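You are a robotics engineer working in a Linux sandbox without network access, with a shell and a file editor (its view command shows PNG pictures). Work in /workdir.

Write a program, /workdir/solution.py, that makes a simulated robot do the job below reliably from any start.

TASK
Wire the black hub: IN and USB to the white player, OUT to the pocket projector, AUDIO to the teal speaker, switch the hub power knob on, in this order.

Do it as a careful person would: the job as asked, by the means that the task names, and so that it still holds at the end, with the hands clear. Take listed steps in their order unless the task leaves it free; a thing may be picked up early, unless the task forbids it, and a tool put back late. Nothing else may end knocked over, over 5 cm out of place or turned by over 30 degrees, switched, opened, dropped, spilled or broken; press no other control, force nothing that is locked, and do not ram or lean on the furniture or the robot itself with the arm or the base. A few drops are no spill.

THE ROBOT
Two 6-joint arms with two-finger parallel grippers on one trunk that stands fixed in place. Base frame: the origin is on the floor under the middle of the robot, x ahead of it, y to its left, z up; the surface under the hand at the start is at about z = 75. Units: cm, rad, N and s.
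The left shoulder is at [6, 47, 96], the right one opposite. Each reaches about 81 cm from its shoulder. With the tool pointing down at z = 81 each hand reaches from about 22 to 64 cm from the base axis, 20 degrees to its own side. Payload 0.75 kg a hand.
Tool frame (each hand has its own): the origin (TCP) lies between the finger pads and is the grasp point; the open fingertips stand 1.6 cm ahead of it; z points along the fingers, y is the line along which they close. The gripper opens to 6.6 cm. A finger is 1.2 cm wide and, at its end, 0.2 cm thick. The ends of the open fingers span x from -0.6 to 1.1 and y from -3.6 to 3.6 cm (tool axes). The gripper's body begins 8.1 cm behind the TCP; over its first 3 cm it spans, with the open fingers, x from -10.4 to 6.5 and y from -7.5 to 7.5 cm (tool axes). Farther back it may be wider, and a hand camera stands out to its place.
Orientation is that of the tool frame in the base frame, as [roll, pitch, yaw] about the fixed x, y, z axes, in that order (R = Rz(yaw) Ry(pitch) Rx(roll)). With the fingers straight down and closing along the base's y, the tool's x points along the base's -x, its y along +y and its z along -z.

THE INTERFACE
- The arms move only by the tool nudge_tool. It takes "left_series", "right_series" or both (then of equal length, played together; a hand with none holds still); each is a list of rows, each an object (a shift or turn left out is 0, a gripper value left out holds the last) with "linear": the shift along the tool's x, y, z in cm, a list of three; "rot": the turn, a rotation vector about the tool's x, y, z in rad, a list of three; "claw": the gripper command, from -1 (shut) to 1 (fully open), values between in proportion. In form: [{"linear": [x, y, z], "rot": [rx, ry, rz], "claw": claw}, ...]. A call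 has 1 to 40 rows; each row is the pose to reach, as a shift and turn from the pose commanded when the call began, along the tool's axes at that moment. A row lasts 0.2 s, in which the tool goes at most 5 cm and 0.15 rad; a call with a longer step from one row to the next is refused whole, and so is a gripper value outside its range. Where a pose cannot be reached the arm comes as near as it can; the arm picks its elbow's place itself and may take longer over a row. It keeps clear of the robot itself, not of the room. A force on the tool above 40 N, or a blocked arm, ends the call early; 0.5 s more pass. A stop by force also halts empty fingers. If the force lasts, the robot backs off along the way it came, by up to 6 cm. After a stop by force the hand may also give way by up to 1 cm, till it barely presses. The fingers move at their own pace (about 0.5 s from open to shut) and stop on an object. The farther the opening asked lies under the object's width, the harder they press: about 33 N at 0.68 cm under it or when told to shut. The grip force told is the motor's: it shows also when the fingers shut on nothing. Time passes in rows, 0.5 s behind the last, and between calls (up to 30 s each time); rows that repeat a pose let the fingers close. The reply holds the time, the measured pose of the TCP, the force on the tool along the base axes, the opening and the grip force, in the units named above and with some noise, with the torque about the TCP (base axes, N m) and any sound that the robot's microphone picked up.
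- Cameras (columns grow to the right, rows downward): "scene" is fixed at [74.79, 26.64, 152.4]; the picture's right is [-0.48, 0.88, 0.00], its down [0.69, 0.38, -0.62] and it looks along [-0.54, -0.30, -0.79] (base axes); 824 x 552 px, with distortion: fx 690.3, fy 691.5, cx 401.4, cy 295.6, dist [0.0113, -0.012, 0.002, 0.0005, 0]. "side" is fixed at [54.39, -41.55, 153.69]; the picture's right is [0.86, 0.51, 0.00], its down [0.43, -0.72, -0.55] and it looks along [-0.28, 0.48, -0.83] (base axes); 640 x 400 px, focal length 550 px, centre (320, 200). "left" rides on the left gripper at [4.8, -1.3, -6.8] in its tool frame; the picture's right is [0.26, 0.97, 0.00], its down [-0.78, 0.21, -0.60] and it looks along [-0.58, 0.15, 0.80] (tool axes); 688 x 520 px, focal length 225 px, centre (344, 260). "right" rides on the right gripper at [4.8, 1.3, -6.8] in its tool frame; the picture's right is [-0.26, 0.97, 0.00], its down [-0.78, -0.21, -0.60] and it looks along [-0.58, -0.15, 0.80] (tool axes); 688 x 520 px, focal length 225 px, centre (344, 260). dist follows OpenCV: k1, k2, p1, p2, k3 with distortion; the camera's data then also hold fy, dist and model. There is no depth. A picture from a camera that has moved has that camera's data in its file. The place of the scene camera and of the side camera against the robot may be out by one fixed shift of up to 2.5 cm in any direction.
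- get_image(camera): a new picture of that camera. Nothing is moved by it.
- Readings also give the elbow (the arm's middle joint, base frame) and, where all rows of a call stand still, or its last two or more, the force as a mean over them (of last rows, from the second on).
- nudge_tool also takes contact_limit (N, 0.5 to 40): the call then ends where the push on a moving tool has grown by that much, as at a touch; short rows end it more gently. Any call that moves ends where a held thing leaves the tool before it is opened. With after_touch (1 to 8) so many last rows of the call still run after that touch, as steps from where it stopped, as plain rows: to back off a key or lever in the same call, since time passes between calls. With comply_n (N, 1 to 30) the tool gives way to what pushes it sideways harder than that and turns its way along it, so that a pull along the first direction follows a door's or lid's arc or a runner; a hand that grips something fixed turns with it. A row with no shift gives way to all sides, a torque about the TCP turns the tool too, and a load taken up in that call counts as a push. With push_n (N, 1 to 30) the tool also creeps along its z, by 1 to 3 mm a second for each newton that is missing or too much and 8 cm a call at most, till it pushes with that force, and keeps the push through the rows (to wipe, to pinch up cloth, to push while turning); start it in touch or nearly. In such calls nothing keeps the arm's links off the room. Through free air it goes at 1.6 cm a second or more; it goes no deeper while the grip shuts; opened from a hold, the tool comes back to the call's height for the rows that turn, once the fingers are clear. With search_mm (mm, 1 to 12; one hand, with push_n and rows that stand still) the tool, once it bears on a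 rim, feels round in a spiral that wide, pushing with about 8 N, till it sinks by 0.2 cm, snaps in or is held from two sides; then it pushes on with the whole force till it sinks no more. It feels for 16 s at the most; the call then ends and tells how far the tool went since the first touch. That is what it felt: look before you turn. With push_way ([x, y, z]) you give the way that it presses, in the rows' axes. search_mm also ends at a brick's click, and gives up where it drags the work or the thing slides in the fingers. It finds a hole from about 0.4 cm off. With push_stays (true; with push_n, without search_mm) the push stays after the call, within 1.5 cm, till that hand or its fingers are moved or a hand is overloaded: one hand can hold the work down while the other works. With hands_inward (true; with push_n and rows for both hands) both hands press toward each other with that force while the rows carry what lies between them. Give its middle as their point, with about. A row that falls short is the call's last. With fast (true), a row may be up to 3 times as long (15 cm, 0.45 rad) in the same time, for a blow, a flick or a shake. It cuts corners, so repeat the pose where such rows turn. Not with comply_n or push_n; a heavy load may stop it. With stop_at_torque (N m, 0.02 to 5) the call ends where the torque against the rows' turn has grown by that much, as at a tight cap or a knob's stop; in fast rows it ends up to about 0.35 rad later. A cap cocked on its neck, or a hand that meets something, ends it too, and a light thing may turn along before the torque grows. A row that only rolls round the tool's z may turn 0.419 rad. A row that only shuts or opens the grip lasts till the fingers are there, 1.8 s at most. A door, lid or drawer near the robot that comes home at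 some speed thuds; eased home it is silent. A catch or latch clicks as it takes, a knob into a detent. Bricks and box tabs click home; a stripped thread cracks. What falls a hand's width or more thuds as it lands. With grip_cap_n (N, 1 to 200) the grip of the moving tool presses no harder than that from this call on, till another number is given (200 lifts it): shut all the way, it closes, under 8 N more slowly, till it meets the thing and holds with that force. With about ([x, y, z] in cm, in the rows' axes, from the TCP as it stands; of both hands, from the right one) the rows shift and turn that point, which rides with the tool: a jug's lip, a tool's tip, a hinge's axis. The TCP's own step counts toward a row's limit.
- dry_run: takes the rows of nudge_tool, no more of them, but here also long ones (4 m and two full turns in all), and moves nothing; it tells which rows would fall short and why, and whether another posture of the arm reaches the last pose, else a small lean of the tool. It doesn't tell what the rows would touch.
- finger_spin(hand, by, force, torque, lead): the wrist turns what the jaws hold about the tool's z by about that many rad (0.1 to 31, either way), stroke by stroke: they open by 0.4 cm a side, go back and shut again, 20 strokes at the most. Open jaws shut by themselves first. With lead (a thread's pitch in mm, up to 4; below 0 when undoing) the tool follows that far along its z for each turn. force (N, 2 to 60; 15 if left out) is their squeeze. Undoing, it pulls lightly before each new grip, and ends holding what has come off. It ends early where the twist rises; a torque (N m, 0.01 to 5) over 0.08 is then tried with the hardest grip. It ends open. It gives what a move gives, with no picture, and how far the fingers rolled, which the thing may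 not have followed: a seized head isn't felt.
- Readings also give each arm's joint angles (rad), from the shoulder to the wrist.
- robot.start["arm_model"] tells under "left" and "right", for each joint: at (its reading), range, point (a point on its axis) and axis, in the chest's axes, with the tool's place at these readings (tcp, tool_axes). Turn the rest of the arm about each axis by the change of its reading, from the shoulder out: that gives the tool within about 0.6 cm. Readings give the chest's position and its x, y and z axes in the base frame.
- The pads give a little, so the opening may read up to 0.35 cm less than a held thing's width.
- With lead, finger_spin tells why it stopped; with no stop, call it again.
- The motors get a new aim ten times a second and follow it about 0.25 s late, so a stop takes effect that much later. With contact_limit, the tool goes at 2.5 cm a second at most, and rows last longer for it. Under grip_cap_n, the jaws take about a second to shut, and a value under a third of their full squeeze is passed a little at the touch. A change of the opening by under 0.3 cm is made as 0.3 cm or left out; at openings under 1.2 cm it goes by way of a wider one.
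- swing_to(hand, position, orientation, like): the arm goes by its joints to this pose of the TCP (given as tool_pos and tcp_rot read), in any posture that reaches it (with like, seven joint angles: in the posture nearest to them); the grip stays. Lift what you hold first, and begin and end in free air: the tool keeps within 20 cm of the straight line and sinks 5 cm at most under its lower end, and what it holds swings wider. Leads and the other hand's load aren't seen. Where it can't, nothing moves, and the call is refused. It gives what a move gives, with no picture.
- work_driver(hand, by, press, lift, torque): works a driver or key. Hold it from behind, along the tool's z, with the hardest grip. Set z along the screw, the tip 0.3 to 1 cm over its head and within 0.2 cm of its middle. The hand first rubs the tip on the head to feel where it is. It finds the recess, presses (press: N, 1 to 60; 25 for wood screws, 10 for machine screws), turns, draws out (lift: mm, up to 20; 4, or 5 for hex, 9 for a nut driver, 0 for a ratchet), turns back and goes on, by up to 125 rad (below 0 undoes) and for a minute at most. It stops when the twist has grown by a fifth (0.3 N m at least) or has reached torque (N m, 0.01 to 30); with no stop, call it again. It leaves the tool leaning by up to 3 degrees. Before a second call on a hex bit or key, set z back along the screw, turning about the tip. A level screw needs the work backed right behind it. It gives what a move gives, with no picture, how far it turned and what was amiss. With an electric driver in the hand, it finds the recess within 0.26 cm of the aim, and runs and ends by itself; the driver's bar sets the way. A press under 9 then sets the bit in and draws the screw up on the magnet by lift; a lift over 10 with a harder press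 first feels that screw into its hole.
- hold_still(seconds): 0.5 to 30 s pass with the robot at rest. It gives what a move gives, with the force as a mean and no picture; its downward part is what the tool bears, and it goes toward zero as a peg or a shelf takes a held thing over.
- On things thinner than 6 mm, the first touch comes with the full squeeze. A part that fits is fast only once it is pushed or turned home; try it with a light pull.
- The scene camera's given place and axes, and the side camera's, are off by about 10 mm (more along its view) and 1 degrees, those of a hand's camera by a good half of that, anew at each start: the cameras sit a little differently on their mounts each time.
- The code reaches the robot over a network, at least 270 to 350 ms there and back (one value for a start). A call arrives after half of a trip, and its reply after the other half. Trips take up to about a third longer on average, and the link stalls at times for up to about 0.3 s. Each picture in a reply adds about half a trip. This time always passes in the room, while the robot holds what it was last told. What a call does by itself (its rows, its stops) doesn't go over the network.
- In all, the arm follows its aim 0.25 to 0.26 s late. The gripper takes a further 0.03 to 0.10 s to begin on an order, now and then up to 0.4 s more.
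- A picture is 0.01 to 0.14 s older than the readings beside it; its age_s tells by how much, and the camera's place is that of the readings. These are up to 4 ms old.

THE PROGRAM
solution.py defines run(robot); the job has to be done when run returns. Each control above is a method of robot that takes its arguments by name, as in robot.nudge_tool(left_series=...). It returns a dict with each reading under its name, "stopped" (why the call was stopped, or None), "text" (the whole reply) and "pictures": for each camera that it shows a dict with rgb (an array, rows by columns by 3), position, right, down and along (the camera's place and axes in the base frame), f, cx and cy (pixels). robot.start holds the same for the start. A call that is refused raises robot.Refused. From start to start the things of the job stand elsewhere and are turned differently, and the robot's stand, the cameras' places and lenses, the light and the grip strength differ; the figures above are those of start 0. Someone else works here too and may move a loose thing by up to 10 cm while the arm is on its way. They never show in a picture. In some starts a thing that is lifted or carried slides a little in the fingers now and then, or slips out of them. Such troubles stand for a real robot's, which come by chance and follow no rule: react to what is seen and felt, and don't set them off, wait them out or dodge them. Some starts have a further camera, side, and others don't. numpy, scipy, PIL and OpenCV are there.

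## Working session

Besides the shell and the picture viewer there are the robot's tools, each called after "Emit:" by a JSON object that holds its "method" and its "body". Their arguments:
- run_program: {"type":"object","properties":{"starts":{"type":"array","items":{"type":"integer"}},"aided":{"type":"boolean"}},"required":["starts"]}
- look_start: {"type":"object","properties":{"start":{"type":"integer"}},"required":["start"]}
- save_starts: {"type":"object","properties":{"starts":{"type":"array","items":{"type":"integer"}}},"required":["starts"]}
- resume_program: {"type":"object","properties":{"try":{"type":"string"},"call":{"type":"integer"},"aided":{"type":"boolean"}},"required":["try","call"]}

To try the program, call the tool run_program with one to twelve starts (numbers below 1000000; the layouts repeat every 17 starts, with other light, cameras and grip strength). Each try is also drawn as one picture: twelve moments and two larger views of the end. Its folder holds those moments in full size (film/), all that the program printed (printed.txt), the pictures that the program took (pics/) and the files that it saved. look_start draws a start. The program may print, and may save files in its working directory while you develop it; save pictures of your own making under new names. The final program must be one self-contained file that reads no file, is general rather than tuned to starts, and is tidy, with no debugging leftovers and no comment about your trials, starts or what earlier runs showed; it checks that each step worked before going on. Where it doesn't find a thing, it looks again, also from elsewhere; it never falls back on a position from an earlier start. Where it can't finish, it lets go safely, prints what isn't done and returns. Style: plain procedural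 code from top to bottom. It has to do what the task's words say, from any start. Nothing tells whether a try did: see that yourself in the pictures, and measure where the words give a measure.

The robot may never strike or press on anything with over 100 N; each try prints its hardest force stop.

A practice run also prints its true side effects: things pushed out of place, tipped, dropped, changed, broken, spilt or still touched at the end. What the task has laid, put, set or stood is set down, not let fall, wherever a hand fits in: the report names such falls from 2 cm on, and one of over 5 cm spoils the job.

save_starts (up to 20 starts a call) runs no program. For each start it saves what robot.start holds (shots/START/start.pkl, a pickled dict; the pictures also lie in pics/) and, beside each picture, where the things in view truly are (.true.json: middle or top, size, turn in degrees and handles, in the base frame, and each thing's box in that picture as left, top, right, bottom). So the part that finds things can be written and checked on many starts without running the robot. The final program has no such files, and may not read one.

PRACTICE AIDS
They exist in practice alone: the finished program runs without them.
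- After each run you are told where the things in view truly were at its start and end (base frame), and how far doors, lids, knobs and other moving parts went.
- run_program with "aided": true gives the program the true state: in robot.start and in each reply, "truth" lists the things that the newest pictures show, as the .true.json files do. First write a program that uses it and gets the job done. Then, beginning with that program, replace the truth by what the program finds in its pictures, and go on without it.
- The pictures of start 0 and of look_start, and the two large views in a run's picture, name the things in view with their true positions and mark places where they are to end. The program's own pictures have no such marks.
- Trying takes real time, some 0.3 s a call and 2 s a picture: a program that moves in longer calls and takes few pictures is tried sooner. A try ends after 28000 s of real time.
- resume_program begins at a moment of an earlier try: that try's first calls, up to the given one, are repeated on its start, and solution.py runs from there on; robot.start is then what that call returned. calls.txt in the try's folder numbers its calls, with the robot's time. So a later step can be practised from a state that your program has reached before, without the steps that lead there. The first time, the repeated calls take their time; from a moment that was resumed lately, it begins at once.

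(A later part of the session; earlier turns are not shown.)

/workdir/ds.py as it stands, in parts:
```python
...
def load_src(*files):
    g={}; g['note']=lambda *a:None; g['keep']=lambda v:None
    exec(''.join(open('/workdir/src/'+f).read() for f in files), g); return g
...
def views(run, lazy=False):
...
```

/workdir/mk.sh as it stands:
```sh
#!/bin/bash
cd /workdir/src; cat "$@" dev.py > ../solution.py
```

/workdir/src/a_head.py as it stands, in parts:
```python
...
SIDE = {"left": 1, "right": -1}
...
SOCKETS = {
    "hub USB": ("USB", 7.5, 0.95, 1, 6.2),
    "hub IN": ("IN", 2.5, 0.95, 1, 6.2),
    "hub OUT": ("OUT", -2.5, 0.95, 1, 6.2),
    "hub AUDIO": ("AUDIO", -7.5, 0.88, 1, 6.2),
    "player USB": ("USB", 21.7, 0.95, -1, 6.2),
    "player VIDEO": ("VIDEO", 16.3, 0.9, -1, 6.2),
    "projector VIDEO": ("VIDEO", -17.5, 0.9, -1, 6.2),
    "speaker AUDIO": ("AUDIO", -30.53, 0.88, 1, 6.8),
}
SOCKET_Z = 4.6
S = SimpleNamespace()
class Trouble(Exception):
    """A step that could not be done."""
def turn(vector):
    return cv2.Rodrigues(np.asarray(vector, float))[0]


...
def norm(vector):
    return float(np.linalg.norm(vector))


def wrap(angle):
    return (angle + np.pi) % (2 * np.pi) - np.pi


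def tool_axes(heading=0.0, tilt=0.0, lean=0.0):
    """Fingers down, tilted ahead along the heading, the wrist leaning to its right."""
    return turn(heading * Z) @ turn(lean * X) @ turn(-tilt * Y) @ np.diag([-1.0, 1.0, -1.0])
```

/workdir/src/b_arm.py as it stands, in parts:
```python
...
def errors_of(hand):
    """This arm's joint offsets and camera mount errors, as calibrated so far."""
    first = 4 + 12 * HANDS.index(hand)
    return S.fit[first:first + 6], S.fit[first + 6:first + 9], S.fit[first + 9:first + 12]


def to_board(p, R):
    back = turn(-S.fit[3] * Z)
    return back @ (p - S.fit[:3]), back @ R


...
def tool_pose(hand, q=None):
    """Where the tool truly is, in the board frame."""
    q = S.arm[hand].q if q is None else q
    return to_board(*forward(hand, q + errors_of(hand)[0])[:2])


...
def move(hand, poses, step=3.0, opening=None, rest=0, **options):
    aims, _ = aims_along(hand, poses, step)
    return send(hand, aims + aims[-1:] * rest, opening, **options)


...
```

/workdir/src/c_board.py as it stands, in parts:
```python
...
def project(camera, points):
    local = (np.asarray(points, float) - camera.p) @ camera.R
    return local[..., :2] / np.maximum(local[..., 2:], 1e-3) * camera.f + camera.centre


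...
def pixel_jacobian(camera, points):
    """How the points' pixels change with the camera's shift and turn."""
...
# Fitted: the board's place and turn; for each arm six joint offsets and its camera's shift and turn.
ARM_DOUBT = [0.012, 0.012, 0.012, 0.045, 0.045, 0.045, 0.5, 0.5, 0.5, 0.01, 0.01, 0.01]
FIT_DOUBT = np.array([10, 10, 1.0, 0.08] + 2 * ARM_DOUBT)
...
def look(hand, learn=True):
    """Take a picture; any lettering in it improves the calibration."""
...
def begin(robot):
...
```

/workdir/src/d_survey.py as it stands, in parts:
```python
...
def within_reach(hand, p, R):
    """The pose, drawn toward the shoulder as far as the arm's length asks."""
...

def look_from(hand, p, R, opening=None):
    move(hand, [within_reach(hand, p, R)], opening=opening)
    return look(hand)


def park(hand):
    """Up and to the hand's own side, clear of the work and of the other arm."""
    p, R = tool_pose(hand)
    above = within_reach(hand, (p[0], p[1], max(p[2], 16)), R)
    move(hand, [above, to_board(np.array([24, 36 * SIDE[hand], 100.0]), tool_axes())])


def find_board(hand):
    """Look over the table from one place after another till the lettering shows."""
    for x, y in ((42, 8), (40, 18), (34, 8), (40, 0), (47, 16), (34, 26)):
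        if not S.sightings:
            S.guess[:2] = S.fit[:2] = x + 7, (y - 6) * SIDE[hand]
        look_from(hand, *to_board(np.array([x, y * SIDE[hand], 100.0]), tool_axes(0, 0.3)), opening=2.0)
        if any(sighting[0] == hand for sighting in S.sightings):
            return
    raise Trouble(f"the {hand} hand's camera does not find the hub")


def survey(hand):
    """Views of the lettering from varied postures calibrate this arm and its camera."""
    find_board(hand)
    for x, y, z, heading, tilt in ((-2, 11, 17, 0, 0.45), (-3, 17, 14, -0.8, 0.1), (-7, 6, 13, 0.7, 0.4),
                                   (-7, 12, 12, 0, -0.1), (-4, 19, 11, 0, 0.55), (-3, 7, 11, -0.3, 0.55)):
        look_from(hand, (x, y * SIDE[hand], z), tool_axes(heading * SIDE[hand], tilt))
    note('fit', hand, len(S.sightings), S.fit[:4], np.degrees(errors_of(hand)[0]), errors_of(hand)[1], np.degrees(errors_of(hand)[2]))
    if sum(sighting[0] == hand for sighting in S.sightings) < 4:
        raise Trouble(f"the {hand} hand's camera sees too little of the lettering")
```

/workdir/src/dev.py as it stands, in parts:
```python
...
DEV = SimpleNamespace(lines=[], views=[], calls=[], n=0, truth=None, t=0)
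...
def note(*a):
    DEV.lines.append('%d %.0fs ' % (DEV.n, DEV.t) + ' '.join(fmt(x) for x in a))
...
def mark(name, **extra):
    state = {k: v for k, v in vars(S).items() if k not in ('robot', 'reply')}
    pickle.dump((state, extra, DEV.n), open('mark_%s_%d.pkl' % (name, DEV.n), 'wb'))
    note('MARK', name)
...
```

View /workdir/v/a.png

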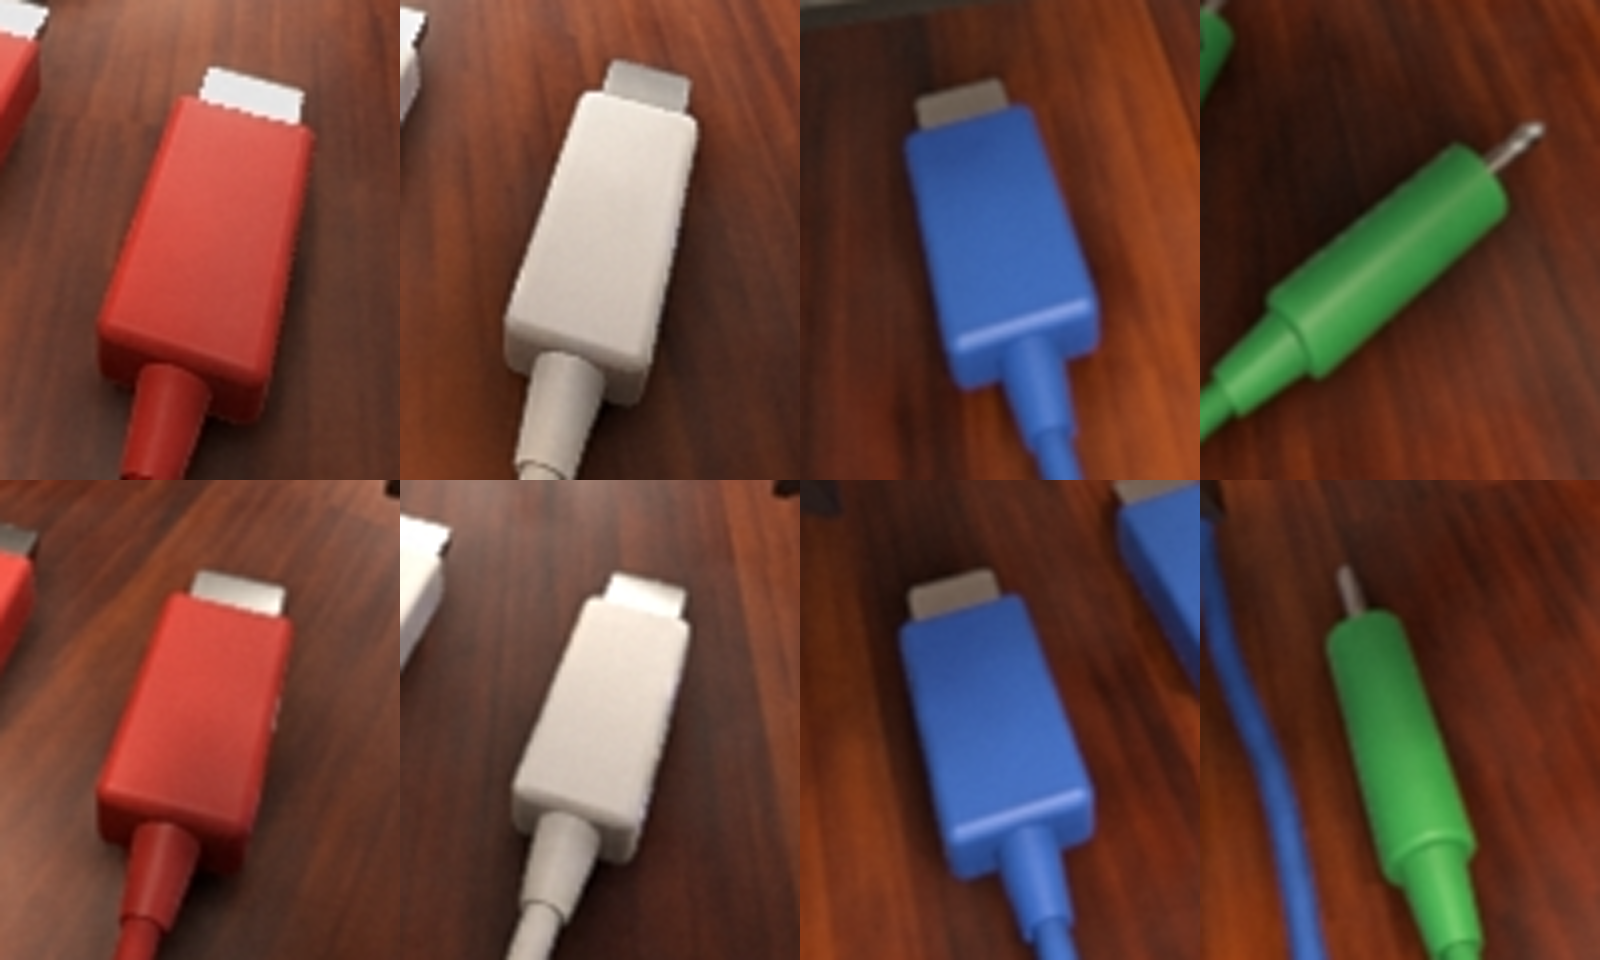

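```bash
cd /workdir; cat > src/e_plugs.py <<'EOF'


# ---------------------------------------------------------------- finding plugs

# A plug's own frame: the origin is the middle of its body's front face, x runs along the nose.
LEADS = {
    "red": SimpleNamespace(width=2.0, height=1.2, nose=0.9, flat=True, sockets=("hub IN", "player VIDEO")),
    "white": SimpleNamespace(width=1.7, height=1.1, nose=0.9, flat=True, sockets=("hub USB", "player USB")),
    "blue": SimpleNamespace(width=2.0, height=1.2, nose=0.9, flat=True, sockets=("hub OUT", "projector VIDEO")),
    "green": SimpleNamespace(width=1.2, height=1.2, nose=1.4, flat=False, sockets=("hub AUDIO", "speaker AUDIO")),
}
BODY = 3.4
# The mounting board, the row of devices and the knob, as lowest and highest corners.
FIXTURES = np.array([[(-1.1, -35.6, 0), (9, 25.6, 1.6)], [(0, -25, 0), (7.5, 24.6, 6.2)],
                     [(0, -34.6, 0), (7.5, -25, 6.8)], [(3.9, -1.2, 0), (6.3, 1.2, 7.8)]])
CELL = 0.15
GRID = np.stack(np.meshgrid(np.arange(-32, 6, CELL), np.arange(-46, 52, CELL), [0], indexing="ij"), -1)[:, :, 0]


def box_corners(low, high):
    return np.array([(x, y, z) for x in (low[0], high[0]) for y in (low[1], high[1]) for z in (low[2], high[2])])


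def rings(*sections):
    angles = np.linspace(0, 2 * np.pi, 32, endpoint=False)
    return np.array([(x, radius * np.cos(a), radius * np.sin(a)) for x, radius in sections for a in angles])


def plug_shape(colour):
    """Convex point sets: the body, the strain relief, the start of the cord and the nose."""
    lead, edge = LEADS[colour], 0.18
    if lead.flat:
        half = np.array([0, lead.width, lead.height]) / 2 - edge
        ball = rings(*[(edge * np.cos(a), edge * np.sin(a)) for a in np.linspace(0, np.pi, 7)])[::2]
        body = (box_corners(-half - BODY * X, half)[:, None] + ball).reshape(-1, 3)
        nose = box_corners((0, 0.25 - lead.width / 2, -0.22), (lead.nose, lead.width / 2 - 0.25, 0.22))
    else:
        body = rings((0, 0.5), (-0.1, 0.6), (0.1 - BODY, 0.6), (-BODY, 0.5))
        nose = rings((0, 0.175), (lead.nose, 0.175))
    return body, rings((-BODY, 0.44), (-BODY - 1, 0.29)), rings((-BODY - 1, 0.25), (-BODY - 1.8, 0.4)), nose


def colour_map(view, colour):
    """How much each pixel has the lead's colour, from 0 to 1."""
    r, g, b = cv2.GaussianBlur(np.float32(view.rgb), (0, 0), 0.6).transpose(2, 0, 1)
    if colour == "red":
        level = (np.minimum(r - 4 * g + 3 * b, 0.8 * (r - np.maximum(g, b))) / (r + 25) - 0.08) / 0.22
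    elif colour == "blue":
        level = (b - np.maximum(r, g)) / (b + 25) / 0.25
    elif colour == "green":
        level = (g - np.maximum(r, b)) / (g + 25) / 0.3
    else:
        low, high = np.minimum(np.minimum(r, g), b), np.maximum(np.maximum(r, g), b)
        level = np.minimum((low - 45) / 60, (low / (high + 1) - 0.58) / 0.2)
    return np.clip(level, 0, 1)


def sample(image, pixels, outside=0.0):
    pixels = np.float32(pixels)
    return cv2.remap(image, pixels[..., 0], pixels[..., 1], cv2.INTER_LINEAR, borderValue=outside)


def plug_outline(view, colour, p, R):
    """Points of the plug that lie on its outline in the picture, and the outward normals there."""
    parts = [part @ R.T + p for part in S.shapes[colour]]
    parts = [part[cv2.convexHull(np.float32(project(view, part)), returnPoints=False).ravel()] for part in parts]
    hulls = [np.float32(project(view, part)) for part in parts]
    points, normals = [], []
    for k in (0, 1, 3) if colour == "white" else (0, 1):
        sides = np.roll(hulls[k], -1, 0) - hulls[k]
        lengths = np.linalg.norm(sides, axis=1) + 1e-6
        ends = np.cumsum(lengths)
        for along in np.linspace(0, ends[-1], int(np.clip(ends[-1] / 1.5, 8, 140)), endpoint=False):
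            i = np.searchsorted(ends, along)
            share = (ends[i] - along) / lengths[i]
            pixel = (hulls[k][i] + sides[i] * (1 - share)).tolist()
            if all(cv2.pointPolygonTest(hulls[j], pixel, True) < -1 for j in range(3) if j != k):
                points.append(parts[k][i] * share + parts[k][(i + 1) % len(sides)] * (1 - share))
                normals.append(np.array([sides[i, 1], -sides[i, 0]]) / lengths[i])
    return np.reshape(points, (-1, 3)), np.reshape(normals, (-1, 2))


def edge_offsets(view, coloured, pixels, normals, reach):
    """How far out along each normal the plug's colour ends, and how clear that edge is."""
    steps = np.arange(-reach - 1.5, reach + 1.6, 0.5)
    profile = sample(coloured, pixels[:, None] + steps[:, None] * normals[:, None], 0.5)
    drop = profile[:, :-6] - profile[:, 6:] + 0.3 * (profile[:, 2:-4] - profile[:, 4:-2])
    best = np.argmax(drop * (1 - 0.4 * (steps[3:-3] / reach) ** 2), 1)
    offsets, clear = steps[best + 3], np.clip(2.5 * drop[np.arange(len(best)), best] - 0.9, 0, 1)
    for _ in range(2):
        across = offsets[:, None] + np.linspace(-2, 2, 9)
        shades = sample(np.float32(view.rgb), pixels[:, None] + across[..., None] * normals[:, None])
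        contrast = shades[:, 0] - shades[:, -1]
        inside = np.einsum("nkc,nc->nk", shades - shades[:, -1:], contrast) / ((contrast ** 2).sum(1)[:, None] + 1)
        offsets = offsets + 0.5 * (np.clip(inside, 0, 1).sum(1) - 4.5)
    edges = pixels + offsets[:, None] * normals
    return offsets, clear * ((edges > 3) & (edges < np.array(coloured.shape[::-1]) - 4)).all(1)


def fit_plug(view, colour, p, R, doubt, reach):
    """The plug's pose near (p, R) that fits its outline; doubt is along and about its own axes."""
    coloured = colour_map(view, colour)
    middle, change = p - R[:, 0] * BODY / 2, np.zeros(6)
    trust, frame = np.diag(np.asarray(doubt, float) ** -2), np.kron(np.eye(2), R)
    plug = SimpleNamespace(p=p, R=R, support=0.0)
    for near in (reach, reach, 0.6 * reach, 0.4 * reach, 0, 0, 0):
        near = max(2, round(near))
        points, normals = plug_outline(view, colour, plug.p, plug.R)
        if len(points) < 10 or ((points - view.p) @ view.R[:, 2]).min() < 2:
            return SimpleNamespace(p=p, R=R, support=0.0)
        miss, clear = edge_offsets(view, coloured, project(view, points), normals, near)
        rates = -np.einsum("ni,nij->nj", normals, pixel_jacobian(view, points)[..., :3])
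        rates = np.hstack([rates, np.cross(points - middle, rates)]) @ frame
        step = np.zeros(6)
        for spread in (0.6 * near, 0.4 * near, 0.25 * near):
            weight = clear / (1 + ((miss - rates @ step) / spread) ** 2) ** 2 / (0.5 * near) ** 2
            step = np.linalg.solve(rates.T * weight @ rates + trust, rates.T * weight @ miss - trust @ change)
        change += step
        plug.R = R @ turn(change[3:])
        plug.p = middle + R @ change[:3] + plug.R[:, 0] * BODY / 2
        plug.support = float(np.mean(clear * (np.abs(miss - rates @ step) < 0.9)))
    return plug


def plug_stencils(colour, heading):
    """Top view weights for the body's footprint, and for the cord behind and the gap ahead."""
    lead, span = LEADS[colour], np.arange(-30, 31) * CELL
    along = span[:, None] * np.cos(heading) + span * np.sin(heading)
    across = np.abs(span * np.cos(heading) - span[:, None] * np.sin(heading))
    half, beside = lead.width / 2, np.abs(along) < BODY / 2 - 0.2
    nose = lead.nose if colour == "white" else 0
    areas = (beside & (across < half - 0.2), beside & (across > half + 0.15) & (across < half + 0.6),
             (along < -BODY / 2 - 0.2) & (along > -BODY / 2 - 0.7) & (across > 0.6) & (across < half + 0.3),
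             (along < -BODY / 2 - 0.2) & (along > -BODY / 2 - 2.2) & (across < 0.2),
             (along > BODY / 2 + nose + 0.5) & (along < BODY / 2 + nose + 1.6) & (across < 0.4))
    body, flanks, shoulders, cord, ahead = (np.float32(area / area.sum()) for area in areas)
    return 0.75 * body - 0.8 * flanks - 0.15 * shoulders, 0.25 * cord - 0.25 * ahead


def find_plugs(view, colour):
    """Plugs of this colour that lie on the table in the picture, the clearest first."""
    lead, coloured = LEADS[colour], colour_map(view, colour)
    hidden = [box_corners(*box) for box in FIXTURES[1:]]
    hidden += [box_corners(socket_at(name) - (4.4, 1.1, 0.7), socket_at(name) + (0, 1.1, 0.7)) for name in S.done]
    for corners in hidden:
        corners = np.linspace(corners, corners[np.arange(8) ^ 2], 12).reshape(-1, 3)
        corners = corners[(corners - view.p) @ view.R[:, 2] > 1]
        if len(corners) > 2:
            cv2.fillConvexPoly(coloured, cv2.convexHull(np.int32(project(view, corners))), 0)
    inset = 0.2 if lead.flat else 0.4
    low, middle, high = (sample(coloured, project(view, GRID + z * Z)) for z in (inset, 0.5, lead.height - inset))
    headings = np.radians(np.arange(0, 360, 10))
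    scores = np.array([cv2.filter2D(np.minimum(low, high), -1, body) + cv2.filter2D(middle, -1, ends)
                       for body, ends in (plug_stencils(colour, heading) for heading in headings)])
    best, plugs = scores.max(0), []
    for _ in range(4):
        i, j = np.unravel_index(best.argmax(), best.shape)
        if best[i, j] < 0.4:
            break
        R = turn(headings[scores[:, i, j].argmax()] * Z)
        plug = fit_plug(view, colour, GRID[i, j] + R @ (BODY / 2, 0, lead.height / 2), R,
                        (0.5, 0.5, 0.05, 0.02, 0.02, 0.2), 4)
        plug.score = best[i, j]
        if plug.support > 0.35:
            plugs.append(plug)
        cv2.circle(best, (int(j), int(i)), int(2.0 / CELL), 0, -1)
    return sorted(plugs, key=lambda plug: -plug.score - plug.support)


def socket_at(name):
    return np.array([0, SOCKETS[name][1], SOCKET_Z])


def heading_of(R):
    return float(np.arctan2(R[1, 0], R[0, 0]))
EOF
cat > t7.py <<'EOF'
from ds import *
import time
g=load_src('a_head.py','b_arm.py','c_board.py','e_plugs.py'); globals().update({k:v for k,v in g.items() if not k.startswith('__')})
S.shapes={c:plug_shape(c) for c in LEADS}; S.done=[]
t=time.time();n=0
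for run in sorted(glob.glob('runs/008*')):
    for v in views(run):
        if v.tag=='survey': continue
        for colour in ([v.tag.split()[1]] if 'near' in v.tag else (('red','white') if v.hand=='left' else ('blue','green'))):
            out=[];n+=1
            for pl in find_plugs(v,colour):
                c=pl.p+pl.R[:,0]*(LEADS[colour].nose-4.4)/2
                tr=min([p for p in v.plugs if p[0]==colour],key=lambda p:np.linalg.norm(p[1]-c),default=(0,np.zeros(3),0))
                out.append('%.2f/%.2f %s %d'%(pl.score,pl.support,(pl.R.T@(c-tr[1]))[:2],np.degrees(wrap(heading_of(pl.R)-tr[2]))))
            print(run[-2:],v.n,v.tag[:4],colour,' | '.join(out))
print((time.time()-t)/n)
EOF
python3 t7.py
```

```text
19 17 over red 0.83/0.87 [-0.01 -0.09] 0 | 0.99/0.68 [ 0.   -0.08] 0
19 17 over white 0.97/0.82 [ 0.   -0.11] 0 | 0.96/0.82 [ 0.01 -0.07] 0
19 19 over red 
19 19 over white 
19 21 near red 1.00/0.99 [ 0.02 -0.11] 0 | 1.00/0.93 [ 0.   -0.05] 0
19 23 near red 1.00/0.97 [ 0.01 -0.06] 0 | 1.00/0.95 [ 0.03 -0.13] 0
19 25 near white 0.89/0.71 [ 0.03 -0.13] 0 | 0.97/0.56 [ 0.45 -0.07] 0
19 27 near white 0.97/0.71 [ 0.06 -0.08] 0 | 0.96/0.55 [ 0.42 -0.14] 0
19 44 over blue 0.97/1.00 [-0.03  0.12] 0 | 0.95/1.00 [-0.01  0.1 ] 0
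19 44 over green 0.99/1.00 [-0.07  0.05] 179 | 0.95/0.57 [-0.03 -0.1 ] 178 | 0.72/0.44 [ 2.47 -0.29] 11
19 46 over blue 0.98/0.98 [-0.04  0.16] 0
19 46 over green 0.98/1.00 [-0.08  0.04] -179 | 0.94/1.00 [-0.08 -0.08] -179 | 0.75/0.48 [2.56 0.31] -10 | 0.72/0.36 [ 8.42 -1.47] 14
19 48 near blue 0.97/1.00 [0.05 0.06] 0 | 0.96/1.00 [0.07 0.03] 0 | 0.68/0.37 [ 1.18 -0.05] -179
19 50 near blue 0.97/1.00 [0.06 0.06] 0 | 0.96/1.00 [0.1  0.06] 0
19 52 near green 1.00/0.96 [0.02 0.07] 179 | 0.94/0.95 [0.03 0.01] 179
19 54 near green 0.95/0.97 [-0.02 -0.04] 179 | 0.93/0.87 [-0.07  0.06] 179 | 0.65/0.36 [ 2.7  -0.38] 12
20 17 over red 0.99/0.89 [-0.03 -0.07] 0 | 0.98/0.64 [-0.08 -0.1 ] 0
20 17 over white 0.82/0.82 [ 0.05 -0.03] 0
20 19 over red 0.91/0.86 [ 0.05 -0.08] 0 | 0.93/0.68 [-0.67 -0.11] 0
20 19 over white 0.94/0.92 [ 0.02 -0.07] 0 | 0.94/0.90 [-0.  -0.1] 0
20 21 near red 0.99/1.00 [ 0.03 -0.04] 0 | 0.99/0.99 [-0.04 -0.09] 0
20 23 near red 0.98/0.98 [ 0.01 -0.04] 0 | 0.99/0.95 [-0.06 -0.09] 0
20 25 near white 0.86/0.70 [-0.19 -0.07] 0 | 0.82/0.64 [ 0.47 -0.03] 0
20 27 near white 0.84/0.64 [ 0.43 -0.06] 0 | 0.93/0.47 [ 0.57 -0.04] 0
20 44 over blue 0.94/1.00 [0.02 0.09] 0 | 0.94/1.00 [-0.05  0.12] 0
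20 44 over green 0.99/1.00 [0.04 0.05] 0 | 0.96/1.00 [0.03 0.05] 0 | 0.75/0.40 [ 2.55 -0.28] -168
20 46 over blue 0.97/0.76 [0.05 0.14] 0
20 46 over green 0.98/1.00 [0.04 0.07] 0 | 0.96/1.00 [0.04 0.09] 0 | 0.76/0.51 [ 2.26 -0.28] -169 | 0.72/0.47 [ 2.07 -0.21] -170
20 48 near blue 0.96/1.00 [0.06 0.11] 0 | 0.95/1.00 [-0.01  0.12] 0
20 50 near blue 0.95/1.00 [0.08 0.11] 0 | 0.95/1.00 [0.   0.14] 0
20 52 near green 1.00/0.98 [0.05 0.1 ] 0 | 0.96/0.98 [0.08 0.09] 0
20 54 near green 0.99/0.97 [0.08 0.09] 0 | 0.97/0.96 [0.06 0.1 ] 0
22 17 over red 0.91/0.86 [-0.21 -0.08] 0 | 0.91/0.77 [-0.15 -0.05] 0
22 17 over white 0.98/0.79 [ 0.02 -0.07] 0 | 0.96/0.80 [-0.01 -0.04] 0
22 19 over red 0.89/0.90 [-0.15 -0.09] -1 | 0.91/0.79 [-0.19 -0.12] -2
22 19 over white 0.98/0.86 [ 0.03 -0.1 ] 0 | 0.98/0.81 [-0.02 -0.08] 0
22 21 near red 0.92/0.99 [-0.03 -0.02] 0 | 0.91/0.99 [-0.05 -0.05] 0
22 23 near red 0.93/0.99 [-0.02 -0.04] 0 | 0.93/0.96 [-0.08 -0.07] 0
22 25 near white 0.96/0.74 [-0.13 -0.05] 0 | 0.86/0.71 [-0.13 -0.07] 0
22 27 near white 0.99/0.72 [-0.07 -0.1 ] 0 | 0.95/0.59 [ 0.49 -0.09] 0
22 44 over blue 0.99/1.00 [0.11 0.25] 0 | 0.96/1.00 [0.12 0.16] 0 | 0.65/0.35 [ 1.48 -0.14] 178
22 44 over green 0.99/1.00 [0.17 0.21] 0 | 0.98/1.00 [0.23 0.16] 0 | 0.74/0.50 [ 2.02 -0.03] 169 | 0.75/0.41 [ 2.29 -0.01] 168
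22 46 over blue 0.95/0.89 [0.08 0.31] 0
22 46 over green 0.97/1.00 [0.08 0.29] 0 | 0.96/1.00 [-0.02  0.26] 0 | 0.76/0.57 [ 2.08 -0.42] -169 | 0.72/0.57 [ 2.19 -0.11] 169
22 48 near blue 1.00/1.00 [-0.    0.16] 0 | 0.97/1.00 [0.   0.11] 0
22 50 near blue 0.99/0.99 [0.01 0.17] 0 | 0.98/1.00 [0.01 0.11] 0 | 0.66/0.37 [ 1.2  -0.11] -179
22 52 near green 1.00/0.97 [0.08 0.14] 0 | 1.00/0.97 [0.15 0.08] 0 | 0.76/0.47 [ 1.61 -0.08] -179 | 0.77/0.35 [2.17 0.1 ] 168
22 54 near green 0.99/0.97 [0.06 0.15] 0 | 0.97/0.97 [0.11 0.1 ] 0 | 0.78/0.50 [ 1.54 -0.1 ] 179
26 17 over red 0.98/0.74 [-0.07 -0.14] 0 | 0.95/0.73 [-0.1  -0.03] 0 | 0.63/0.38 [ 2.14 -0.11] -164
26 17 over white 0.94/0.81 [-0.1  -0.15] 0 | 0.99/0.61 [-0.06 -0.12] 0
26 19 over red 
26 19 over white 
26 21 near red 0.98/0.99 [ 0.01 -0.18] 0 | 0.97/0.84 [-0.02 -0.14] 0
26 23 near red 0.98/0.99 [ 0.01 -0.16] 0 | 0.91/0.67 [-0.02 -0.14] 0
26 25 near white 0.99/0.76 [-0.13 -0.15] 0 | 0.97/0.75 [-0.03 -0.15] 0
26 27 near white 0.97/0.76 [-0.04 -0.16] 0 | 0.97/0.51 [-0.06 -0.17] 0
26 44 over blue 0.94/0.90 [0.04 0.09] 0 | 0.93/0.89 [0.06 0.16] 0
26 44 over green 0.98/1.00 [0.16 0.11] 0 | 0.74/0.36 [2.01 0.05] 169
26 46 over blue 0.91/0.96 [-0.01  0.23] 0 | 0.93/0.76 [-0.04  0.17] 0
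26 46 over green 0.98/1.00 [0.09 0.18] 0 | 0.97/1.00 [0.04 0.19] 0 | 0.76/0.43 [2.25 0.  ] 169 | 0.72/0.46 [ 2.33 -0.39] -169
26 48 near blue 0.93/1.00 [-0.04 -0.01] 0 | 0.92/1.00 [0.01 0.05] 0
26 50 near blue 0.94/1.00 [-0.02  0.11] 0 | 0.93/1.00 [-0.05  0.  ] 0
26 52 near green 0.99/0.96 [0.06 0.04] 0 | 0.98/0.96 [0.01 0.07] 0
26 54 near green 0.99/0.96 [0.07 0.06] 0 | 0.96/0.95 [0.   0.09] 0 | 0.90/0.38 [ 2.11 -0.1 ] 179
31 17 over red 0.97/0.74 [-0.27 -0.03] 0 | 0.95/0.65 [-0.25 -0.12] 0
31 17 over white 0.96/0.81 [-0.04 -0.13] 0 | 0.90/0.79 [ 0.01 -0.09] 0
31 19 over red 0.94/0.81 [-0.3  -0.14] 0 | 0.44/0.38 [ 1.38 -0.13] -1
31 19 over white 
31 21 near red 0.58/0.35 [ 0.24 -0.1 ] 0
31 23 near red 0.76/0.69 [-0.01  0.12] 179
31 25 near white 0.96/0.77 [-0.09 -0.14] 0 | 0.76/0.71 [ 0.02 -0.13] 0
31 27 near white 0.94/0.79 [ 0.03 -0.14] 0 | 0.90/0.77 [-0.09 -0.12] 0
31 44 over blue 0.99/1.00 [-0.02  0.15] 0 | 0.92/0.99 [-0.01  0.13] 1
31 44 over green 0.95/1.00 [0.03 0.12] 0 | 0.93/1.00 [0.05 0.08] 0 | 0.85/0.51 [2.07 0.04] 170 | 0.82/0.47 [2.2  0.12] 168
31 46 over blue 0.92/0.84 [-0.15  0.14] 0 | 0.98/0.75 [0.02 0.19] 0
31 46 over green 0.88/1.00 [0.07 0.17] 0 | 0.82/0.60 [ 1.89 -0.03] 170 | 0.63/0.36 [15.64 -3.2 ] -130
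31 48 near blue 1.00/0.99 [0.01 0.23] 0 | 0.93/1.00 [-0.    0.15] 0
31 50 near blue 0.97/1.00 [0.   0.19] 0 | 0.97/1.00 [0.   0.15] 0
31 52 near green 0.94/0.99 [-0.1   0.23] 0 | 0.94/0.97 [-0.05  0.15] 0 | 0.85/0.45 [ 1.81 -0.16] -179
31 54 near green 0.94/0.97 [-0.05  0.22] 0 | 0.93/0.96 [-0.02  0.16] 0
32 17 over red 0.97/0.85 [-0.09 -0.08] 0 | 0.95/0.83 [-0.12 -0.11] 0
32 17 over white 0.95/0.79 [-0.03 -0.18] 0 | 0.94/0.65 [ 0.41 -0.11] 0
32 19 over red 0.95/0.74 [-0.14 -0.13] -1
32 19 over white 0.95/0.56 [-0.01 -0.1 ] -1
32 21 near red 0.99/0.99 [ 0.02 -0.01] 0 | 0.93/1.00 [ 0.06 -0.05] 0
32 23 near red 0.97/1.00 [ 0.03 -0.08] 0 | 1.00/0.80 [-0.03 -0.04] 0
32 25 near white 0.94/0.75 [ 0.08 -0.05] 0 | 0.93/0.54 [ 0.46 -0.1 ] 0
32 27 near white 0.94/0.55 [ 0.5  -0.03] 0 | 0.88/0.60 [-0.01 -0.1 ] 0
32 44 over blue 0.99/0.97 [0.   0.13] 0 | 0.95/0.99 [0.02 0.12] 0
32 44 over green 1.00/1.00 [0.09 0.16] 0 | 0.99/1.00 [0.16 0.14] 0 | 0.73/0.45 [ 1.68 -0.16] 179
32 46 over blue 0.73/0.48 [-1.77  0.14] 2 | 0.46/0.51 [-0.02  0.16] 0
32 46 over green 0.99/1.00 [0.15 0.14] 0 | 0.99/1.00 [0.07 0.18] 0 | 0.77/0.41 [ 1.92 -0.14] 179 | 0.73/0.40 [ 1.94 -0.23] -177
32 48 near blue 0.98/1.00 [0.05 0.02] 0 | 0.94/1.00 [ 0.09 -0.01] 0
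32 50 near blue 0.99/1.00 [0.06 0.05] 0 | 0.93/1.00 [0.07 0.05] 0
32 52 near green 1.00/0.98 [0.06 0.07] 0 | 1.00/0.97 [0.01 0.11] 0 | 0.77/0.44 [ 1.9  -0.11] 179
32 54 near green 1.00/0.97 [0.01 0.02] 0 | 0.99/0.96 [-0.05  0.08] 0 | 0.77/0.48 [ 1.67 -0.02] 179
0.7041755318641663
```

```bash
cd /workdir; cat > t8.py <<'EOF'
from ds import *
g=load_src('a_head.py','b_arm.py','c_board.py','e_plugs.py'); globals().update({k:v for k,v in g.items() if not k.startswith('__')})
tiles=[]
for run,ns in (('31',(17,21,23)),('26',(17,21,25))):
  vs=[v for v in views('runs/008_start'+run) if v.n in ns]
  tiles.append(np.hstack([v.rgb[:260][::-1,::-1] for v in vs]))
  tiles.append(np.hstack([np.uint8(np.dstack([colour_map(v,'red'),colour_map(v,'white'),colour_map(v,'white')])*255)[:260][::-1,::-1] for v in vs]))
  for v in vs:
    for n,c,hd,_ in v.plugs:
        px=project(v,c+[0,0,.6]).astype(int)
        if n=='red' and 0<px[1]<260: print(run,v.n,v.rgb[px[1]-1:px[1]+2,px[0]-1:px[0]+2].mean((0,1)))
Image.fromarray(np.vstack(tiles)).save('v/a.png')
EOF
python3 t8.py
```

```text
31 17 [231.44 113.89 103.11]
31 17 [231.44 116.56 106.11]
31 21 [233.89 116.11 100.67]
31 23 [219.22  85.78  75.78]
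31 23 [197.89  71.11  61.78]
26 17 [223.11  74.56  58.56]
26 17 [233.33  95.67  77.44]
26 21 [219.44  84.44  68.22]
26 21 [231.33  79.89  62.33]
```

View /workdir/v/a.png

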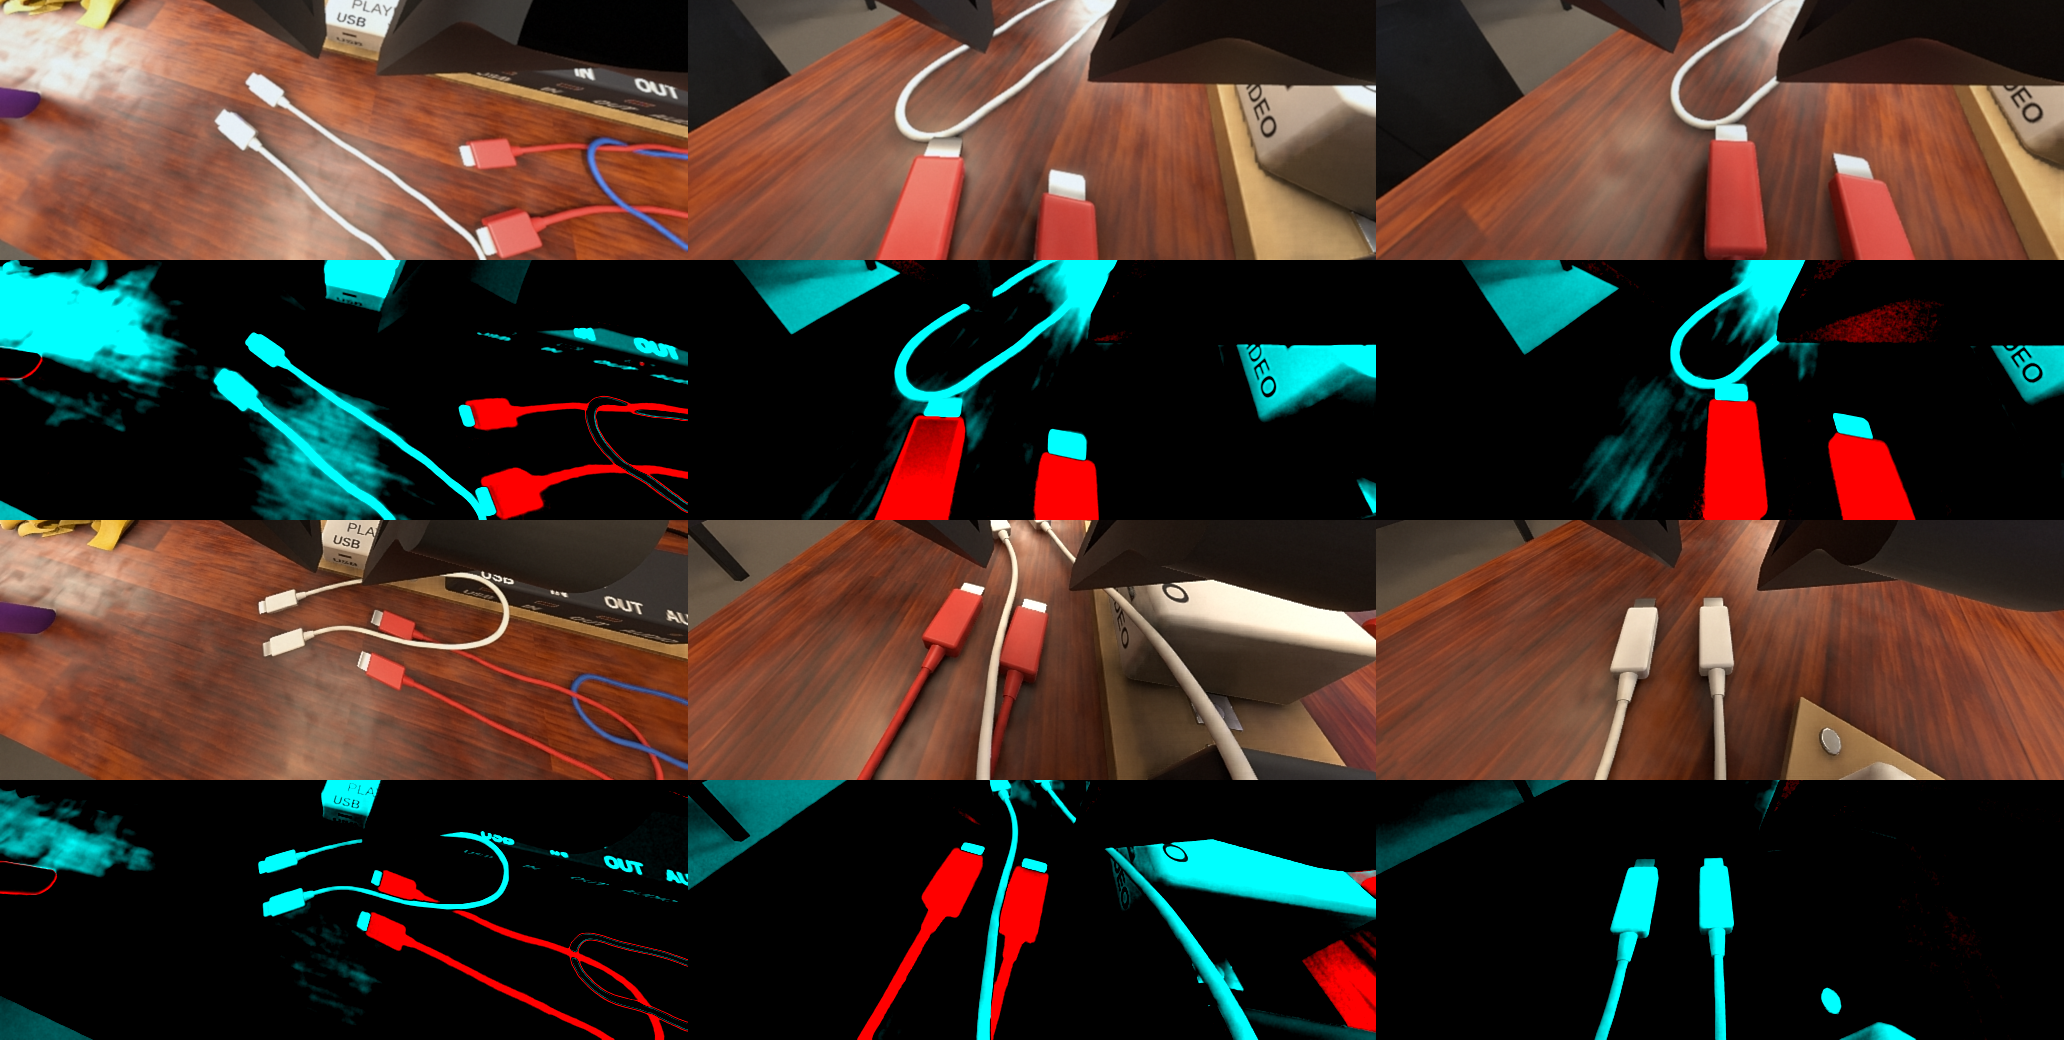

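```bash
cd /workdir; python3 - <<'EOF'
s=open('src/d_survey.py').read()
a=s.index('def look_from'); b=s.index('def park')
s=s[:a]+'''def look_at(hand, target, distance, R, opening=None):
    """A picture with the target in the open part of the view, short of the fingertips."""
    p = np.asarray(target, float) - R @ (S.arm[hand].eye + distance * np.array([-0.12, 0, 1]))
    move(hand, [within_reach(hand, p, R)], opening=opening)
    return look(hand)


'''+s[b:]
a=s.index('def find_board')
s=s[:a]+'''def find_board(hand):
    """Look over the table from one place after another till the lettering shows."""
    for x, y in ((48, 6), (46, 18), (38, 6), (46, -4), (56, 14), (38, 26)):
        if not S.sightings:
            S.guess[:2] = S.fit[:2] = x, (y - 4) * SIDE[hand]
        look_at(hand, to_board(np.array([x, y * SIDE[hand], 80.0]), np.eye(3))[0], 28, tool_axes(0, 0.3), 2.0)
        if any(sighting[0] == hand for sighting in S.sightings):
            return
    raise Trouble(f"the {hand} hand's camera does not find the hub")


def survey(hand):
    """Views of the lettering from varied postures calibrate this arm and its camera."""
    find_board(hand)
    side = SIDE[hand]
    for y, distance, heading, tilt, lean in ((9, 21, 0, 0.45, 0), (10, 18, -0.8, 0.3, 0), (7, 17, 0.7, 0.35, -0.1),
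                                             (14, 18, 0, 0, -0.4), (16, 16, 0, 0.6, 0.3), (6, 15, -0.3, 0.55, 0),
                                             (19, 16, 0.1, 0.1, 0)):
        look_at(hand, (1, y * side, 5.5), distance, tool_axes(heading * side, tilt, lean * side))
    note('fit', hand, len(S.sightings), S.fit[:4], np.degrees(errors_of(hand)[0]), errors_of(hand)[1], np.degrees(errors_of(hand)[2]))
    if sum(sighting[0] == hand for sighting in S.sightings) < 4:
        raise Trouble(f"the {hand} hand's camera sees too little of the lettering")
'''
open('src/d_survey.py','w').write(s)
s=open('src/c_board.py').read()
s=s.replace("ARM_DOUBT = [0.012, 0.012, 0.012, 0.045, 0.045, 0.045, 0.5, 0.5, 0.5, 0.01, 0.01, 0.01]","ARM_DOUBT = [0.02, 0.012, 0.012, 0.07, 0.05, 0.05, 0.6, 0.6, 0.6, 0.01, 0.01, 0.01]")
open('src/c_board.py','w').write(s)
EOF
cat > src/x6.py <<'EOF'

def run(robot):
    begin(robot)
    park('right'); survey('left'); park('left'); survey('right'); park('right')
    mark('surveyed')
    P = np.array([-14, 8, 12.])
    for hd, op in ((1.57, 3.0), (0, 3.0), (-1.57, 3.0), (1.57, 1.2)):
        move('left', [(P, tool_axes(hd, 0))], opening=op)
        R = tool_axes(1.57, 1.35)
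        p = P + [0, -19, 7] - R @ S.arm['right'].eye
        move('right', [(p, R)], opening=6.6)
        look('right'); DEV.views[-1]['other'] = tool_pose('left') + (S.arm['left'].opening,)
EOF
./mk.sh a_head.py b_arm.py c_board.py d_survey.py x6.py
```

```text
(no output)
```

Emit:
{"method": "run_program", "body": {"starts": [0], "aided": true}}

```text
start 0: the program ran to its end; ended at 102 s after 47 calls; force stops 0; side effects: none; picture: runs/009_start0/film.png
truly, at the start (base frame, cm): red video lead middle [35.3, 9.6, 75.3]; red video plug middle [42.0, 20.7, 75.6], turned -22.0 degrees; red video plug middle [38.1, 22.3, 75.6], turned -22.0 degrees; white power lead middle [25.7, 12.5, 75.2]; white power plug middle [32.2, 23.8, 75.5], turned -21.0 degrees; white power plug middle [28.2, 25.3, 75.5], turned -21.0 degrees; blue video lead middle [40.1, -4.0, 75.3]; blue video plug middle [43.2, -16.7, 75.6], turned -176.0 degrees; blue video plug middle [39.0, -17.0, 75.6], turned -176.0 degrees; green audio lead middle [26.8, -8.6, 75.3]; green audio plug middle [33.5, -20.1, 75.6], turned -159.0 degrees; green audio plug middle [29.6, -21.6, 75.6], turned -159.0 degrees; hub power knob middle [52.0, 4.0, 82.0], turned to 0.0 degrees (shut 0.0, open 90.0); video lead plug middle [62.0, -7.0, 75.5], turned 0.0 degrees
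truly, at the end (base frame, cm): red video lead middle [35.3, 9.6, 75.3]; red video plug middle [42.0, 20.7, 75.6], turned -22.0 degrees; red video plug middle [38.1, 22.3, 75.6], turned -22.0 degrees; white power lead middle [25.7, 12.5, 75.2]; white power plug middle [32.2, 23.8, 75.5], turned -21.0 degrees; white power plug middle [28.2, 25.3, 75.5], turned -21.0 degrees; blue video lead middle [40.1, -4.0, 75.3]; blue video plug middle [43.2, -16.7, 75.6], turned -176.0 degrees; blue video plug middle [39.0, -17.0, 75.6], turned -176.0 degrees; green audio lead middle [26.8, -8.6, 75.3]; green audio plug middle [33.5, -20.1, 75.6], turned -159.0 degrees; green audio plug middle [29.6, -21.6, 75.6], turned -159.0 degrees; hub power knob middle [52.0, 4.0, 82.0], turned to 0.0 degrees (shut 0.0, open 90.0); video lead plug middle [62.0, -7.0, 75.5], turned 0.0 degrees; bit stand middle [67.5, 10.0, 75.8], turned -90.0 degrees; tin lid middle [68.5, 4.5, 77.0], turned -90.0 degrees
truly, parts that move: hub power knob turns from 0 (shut) to 90 (open) degrees: 0 at the start, 0 to 0 on the way, 0 at the end
cpu 3
```

```bash
cd /workdir; d=$(ls -d runs/* | tail -1); grep -E "fit|STOP|TEXT|Error|Trouble" $d/notes.txt | cut -c1-200; grep register $d/notes.txt | awk '{printf "%s/%s ", $4,$5}'; cat > t9.py <<'EOF'
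from ds import *
g=load_src('a_head.py','b_arm.py','c_board.py','e_plugs.py'); globals().update({k:v for k,v in g.items() if not k.startswith('__')})
tiles=[]
for v in views(sorted(glob.glob('runs/*'))[-1])[-4:]:
    p,R,op=v.other
    loc=R.T@(v.p-p); ax=1 if abs(loc[0])>abs(loc[1]) else 0
    u,w=np.meshgrid(np.arange(-12,12,.025),np.arange(-14,3,.025))
    pts=np.zeros(u.shape+(3,)); pts[...,ax]=u; pts[...,2]=w
    if ax==1: pts[...,0]=2*np.sign(loc[0])*(loc[0]>0)
    else: pts[...,1]=np.sign(loc[1])*2
    im=sample(np.float32(v.rgb),project(v,pts@R.T+p)); im=np.uint8(255*(im/255)**.55).copy()
    for k in range(-12,12,2): cv2.line(im,((k+12)*40,0),((k+12)*40,679),(0,255,0)); cv2.putText(im,str(k),((k+12)*40+2,670),0,.5,(255,255,0))
    for k in range(-14,3,2): cv2.line(im,(0,(k+14)*40),(959,(k+14)*40),(0,255,0)); cv2.putText(im,str(k),(2,(k+14)*40+14),0,.5,(255,255,0))
    cv2.putText(im,'axis %s cam %s op %.1f'%('xy'[ax],loc.round(1),op),(60,20),0,.6,(255,0,0),2); tiles.append(im)
Image.fromarray(np.vstack([np.hstack(tiles[:2]),np.hstack(tiles[2:])])).save('v/a.png')
EOF
python3 t9.py
```

```text
17 31s fit left 8 [47.12 3.93 75.05 -0] [0.01 0 0.19 0.21 -1.64 -2.61] [0.17 -0.18 -0.58] [0.09 -0.5 0.11]
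34 65s fit right 16 [47.27 3.87 74.9 0] [1.58 0.59 -0.67 -4.29 -1.87 1.68] [-0.14 0.23 0.66] [-0.4 -0.49 0.05]
130/52 16/40 20/26 7/21 9/26 7/26 7/44 6/13 80/45 8/42 18/26 8/19 7/22 7/31 7/37 6/12 7/11 7/12 7/10 7/10 
```

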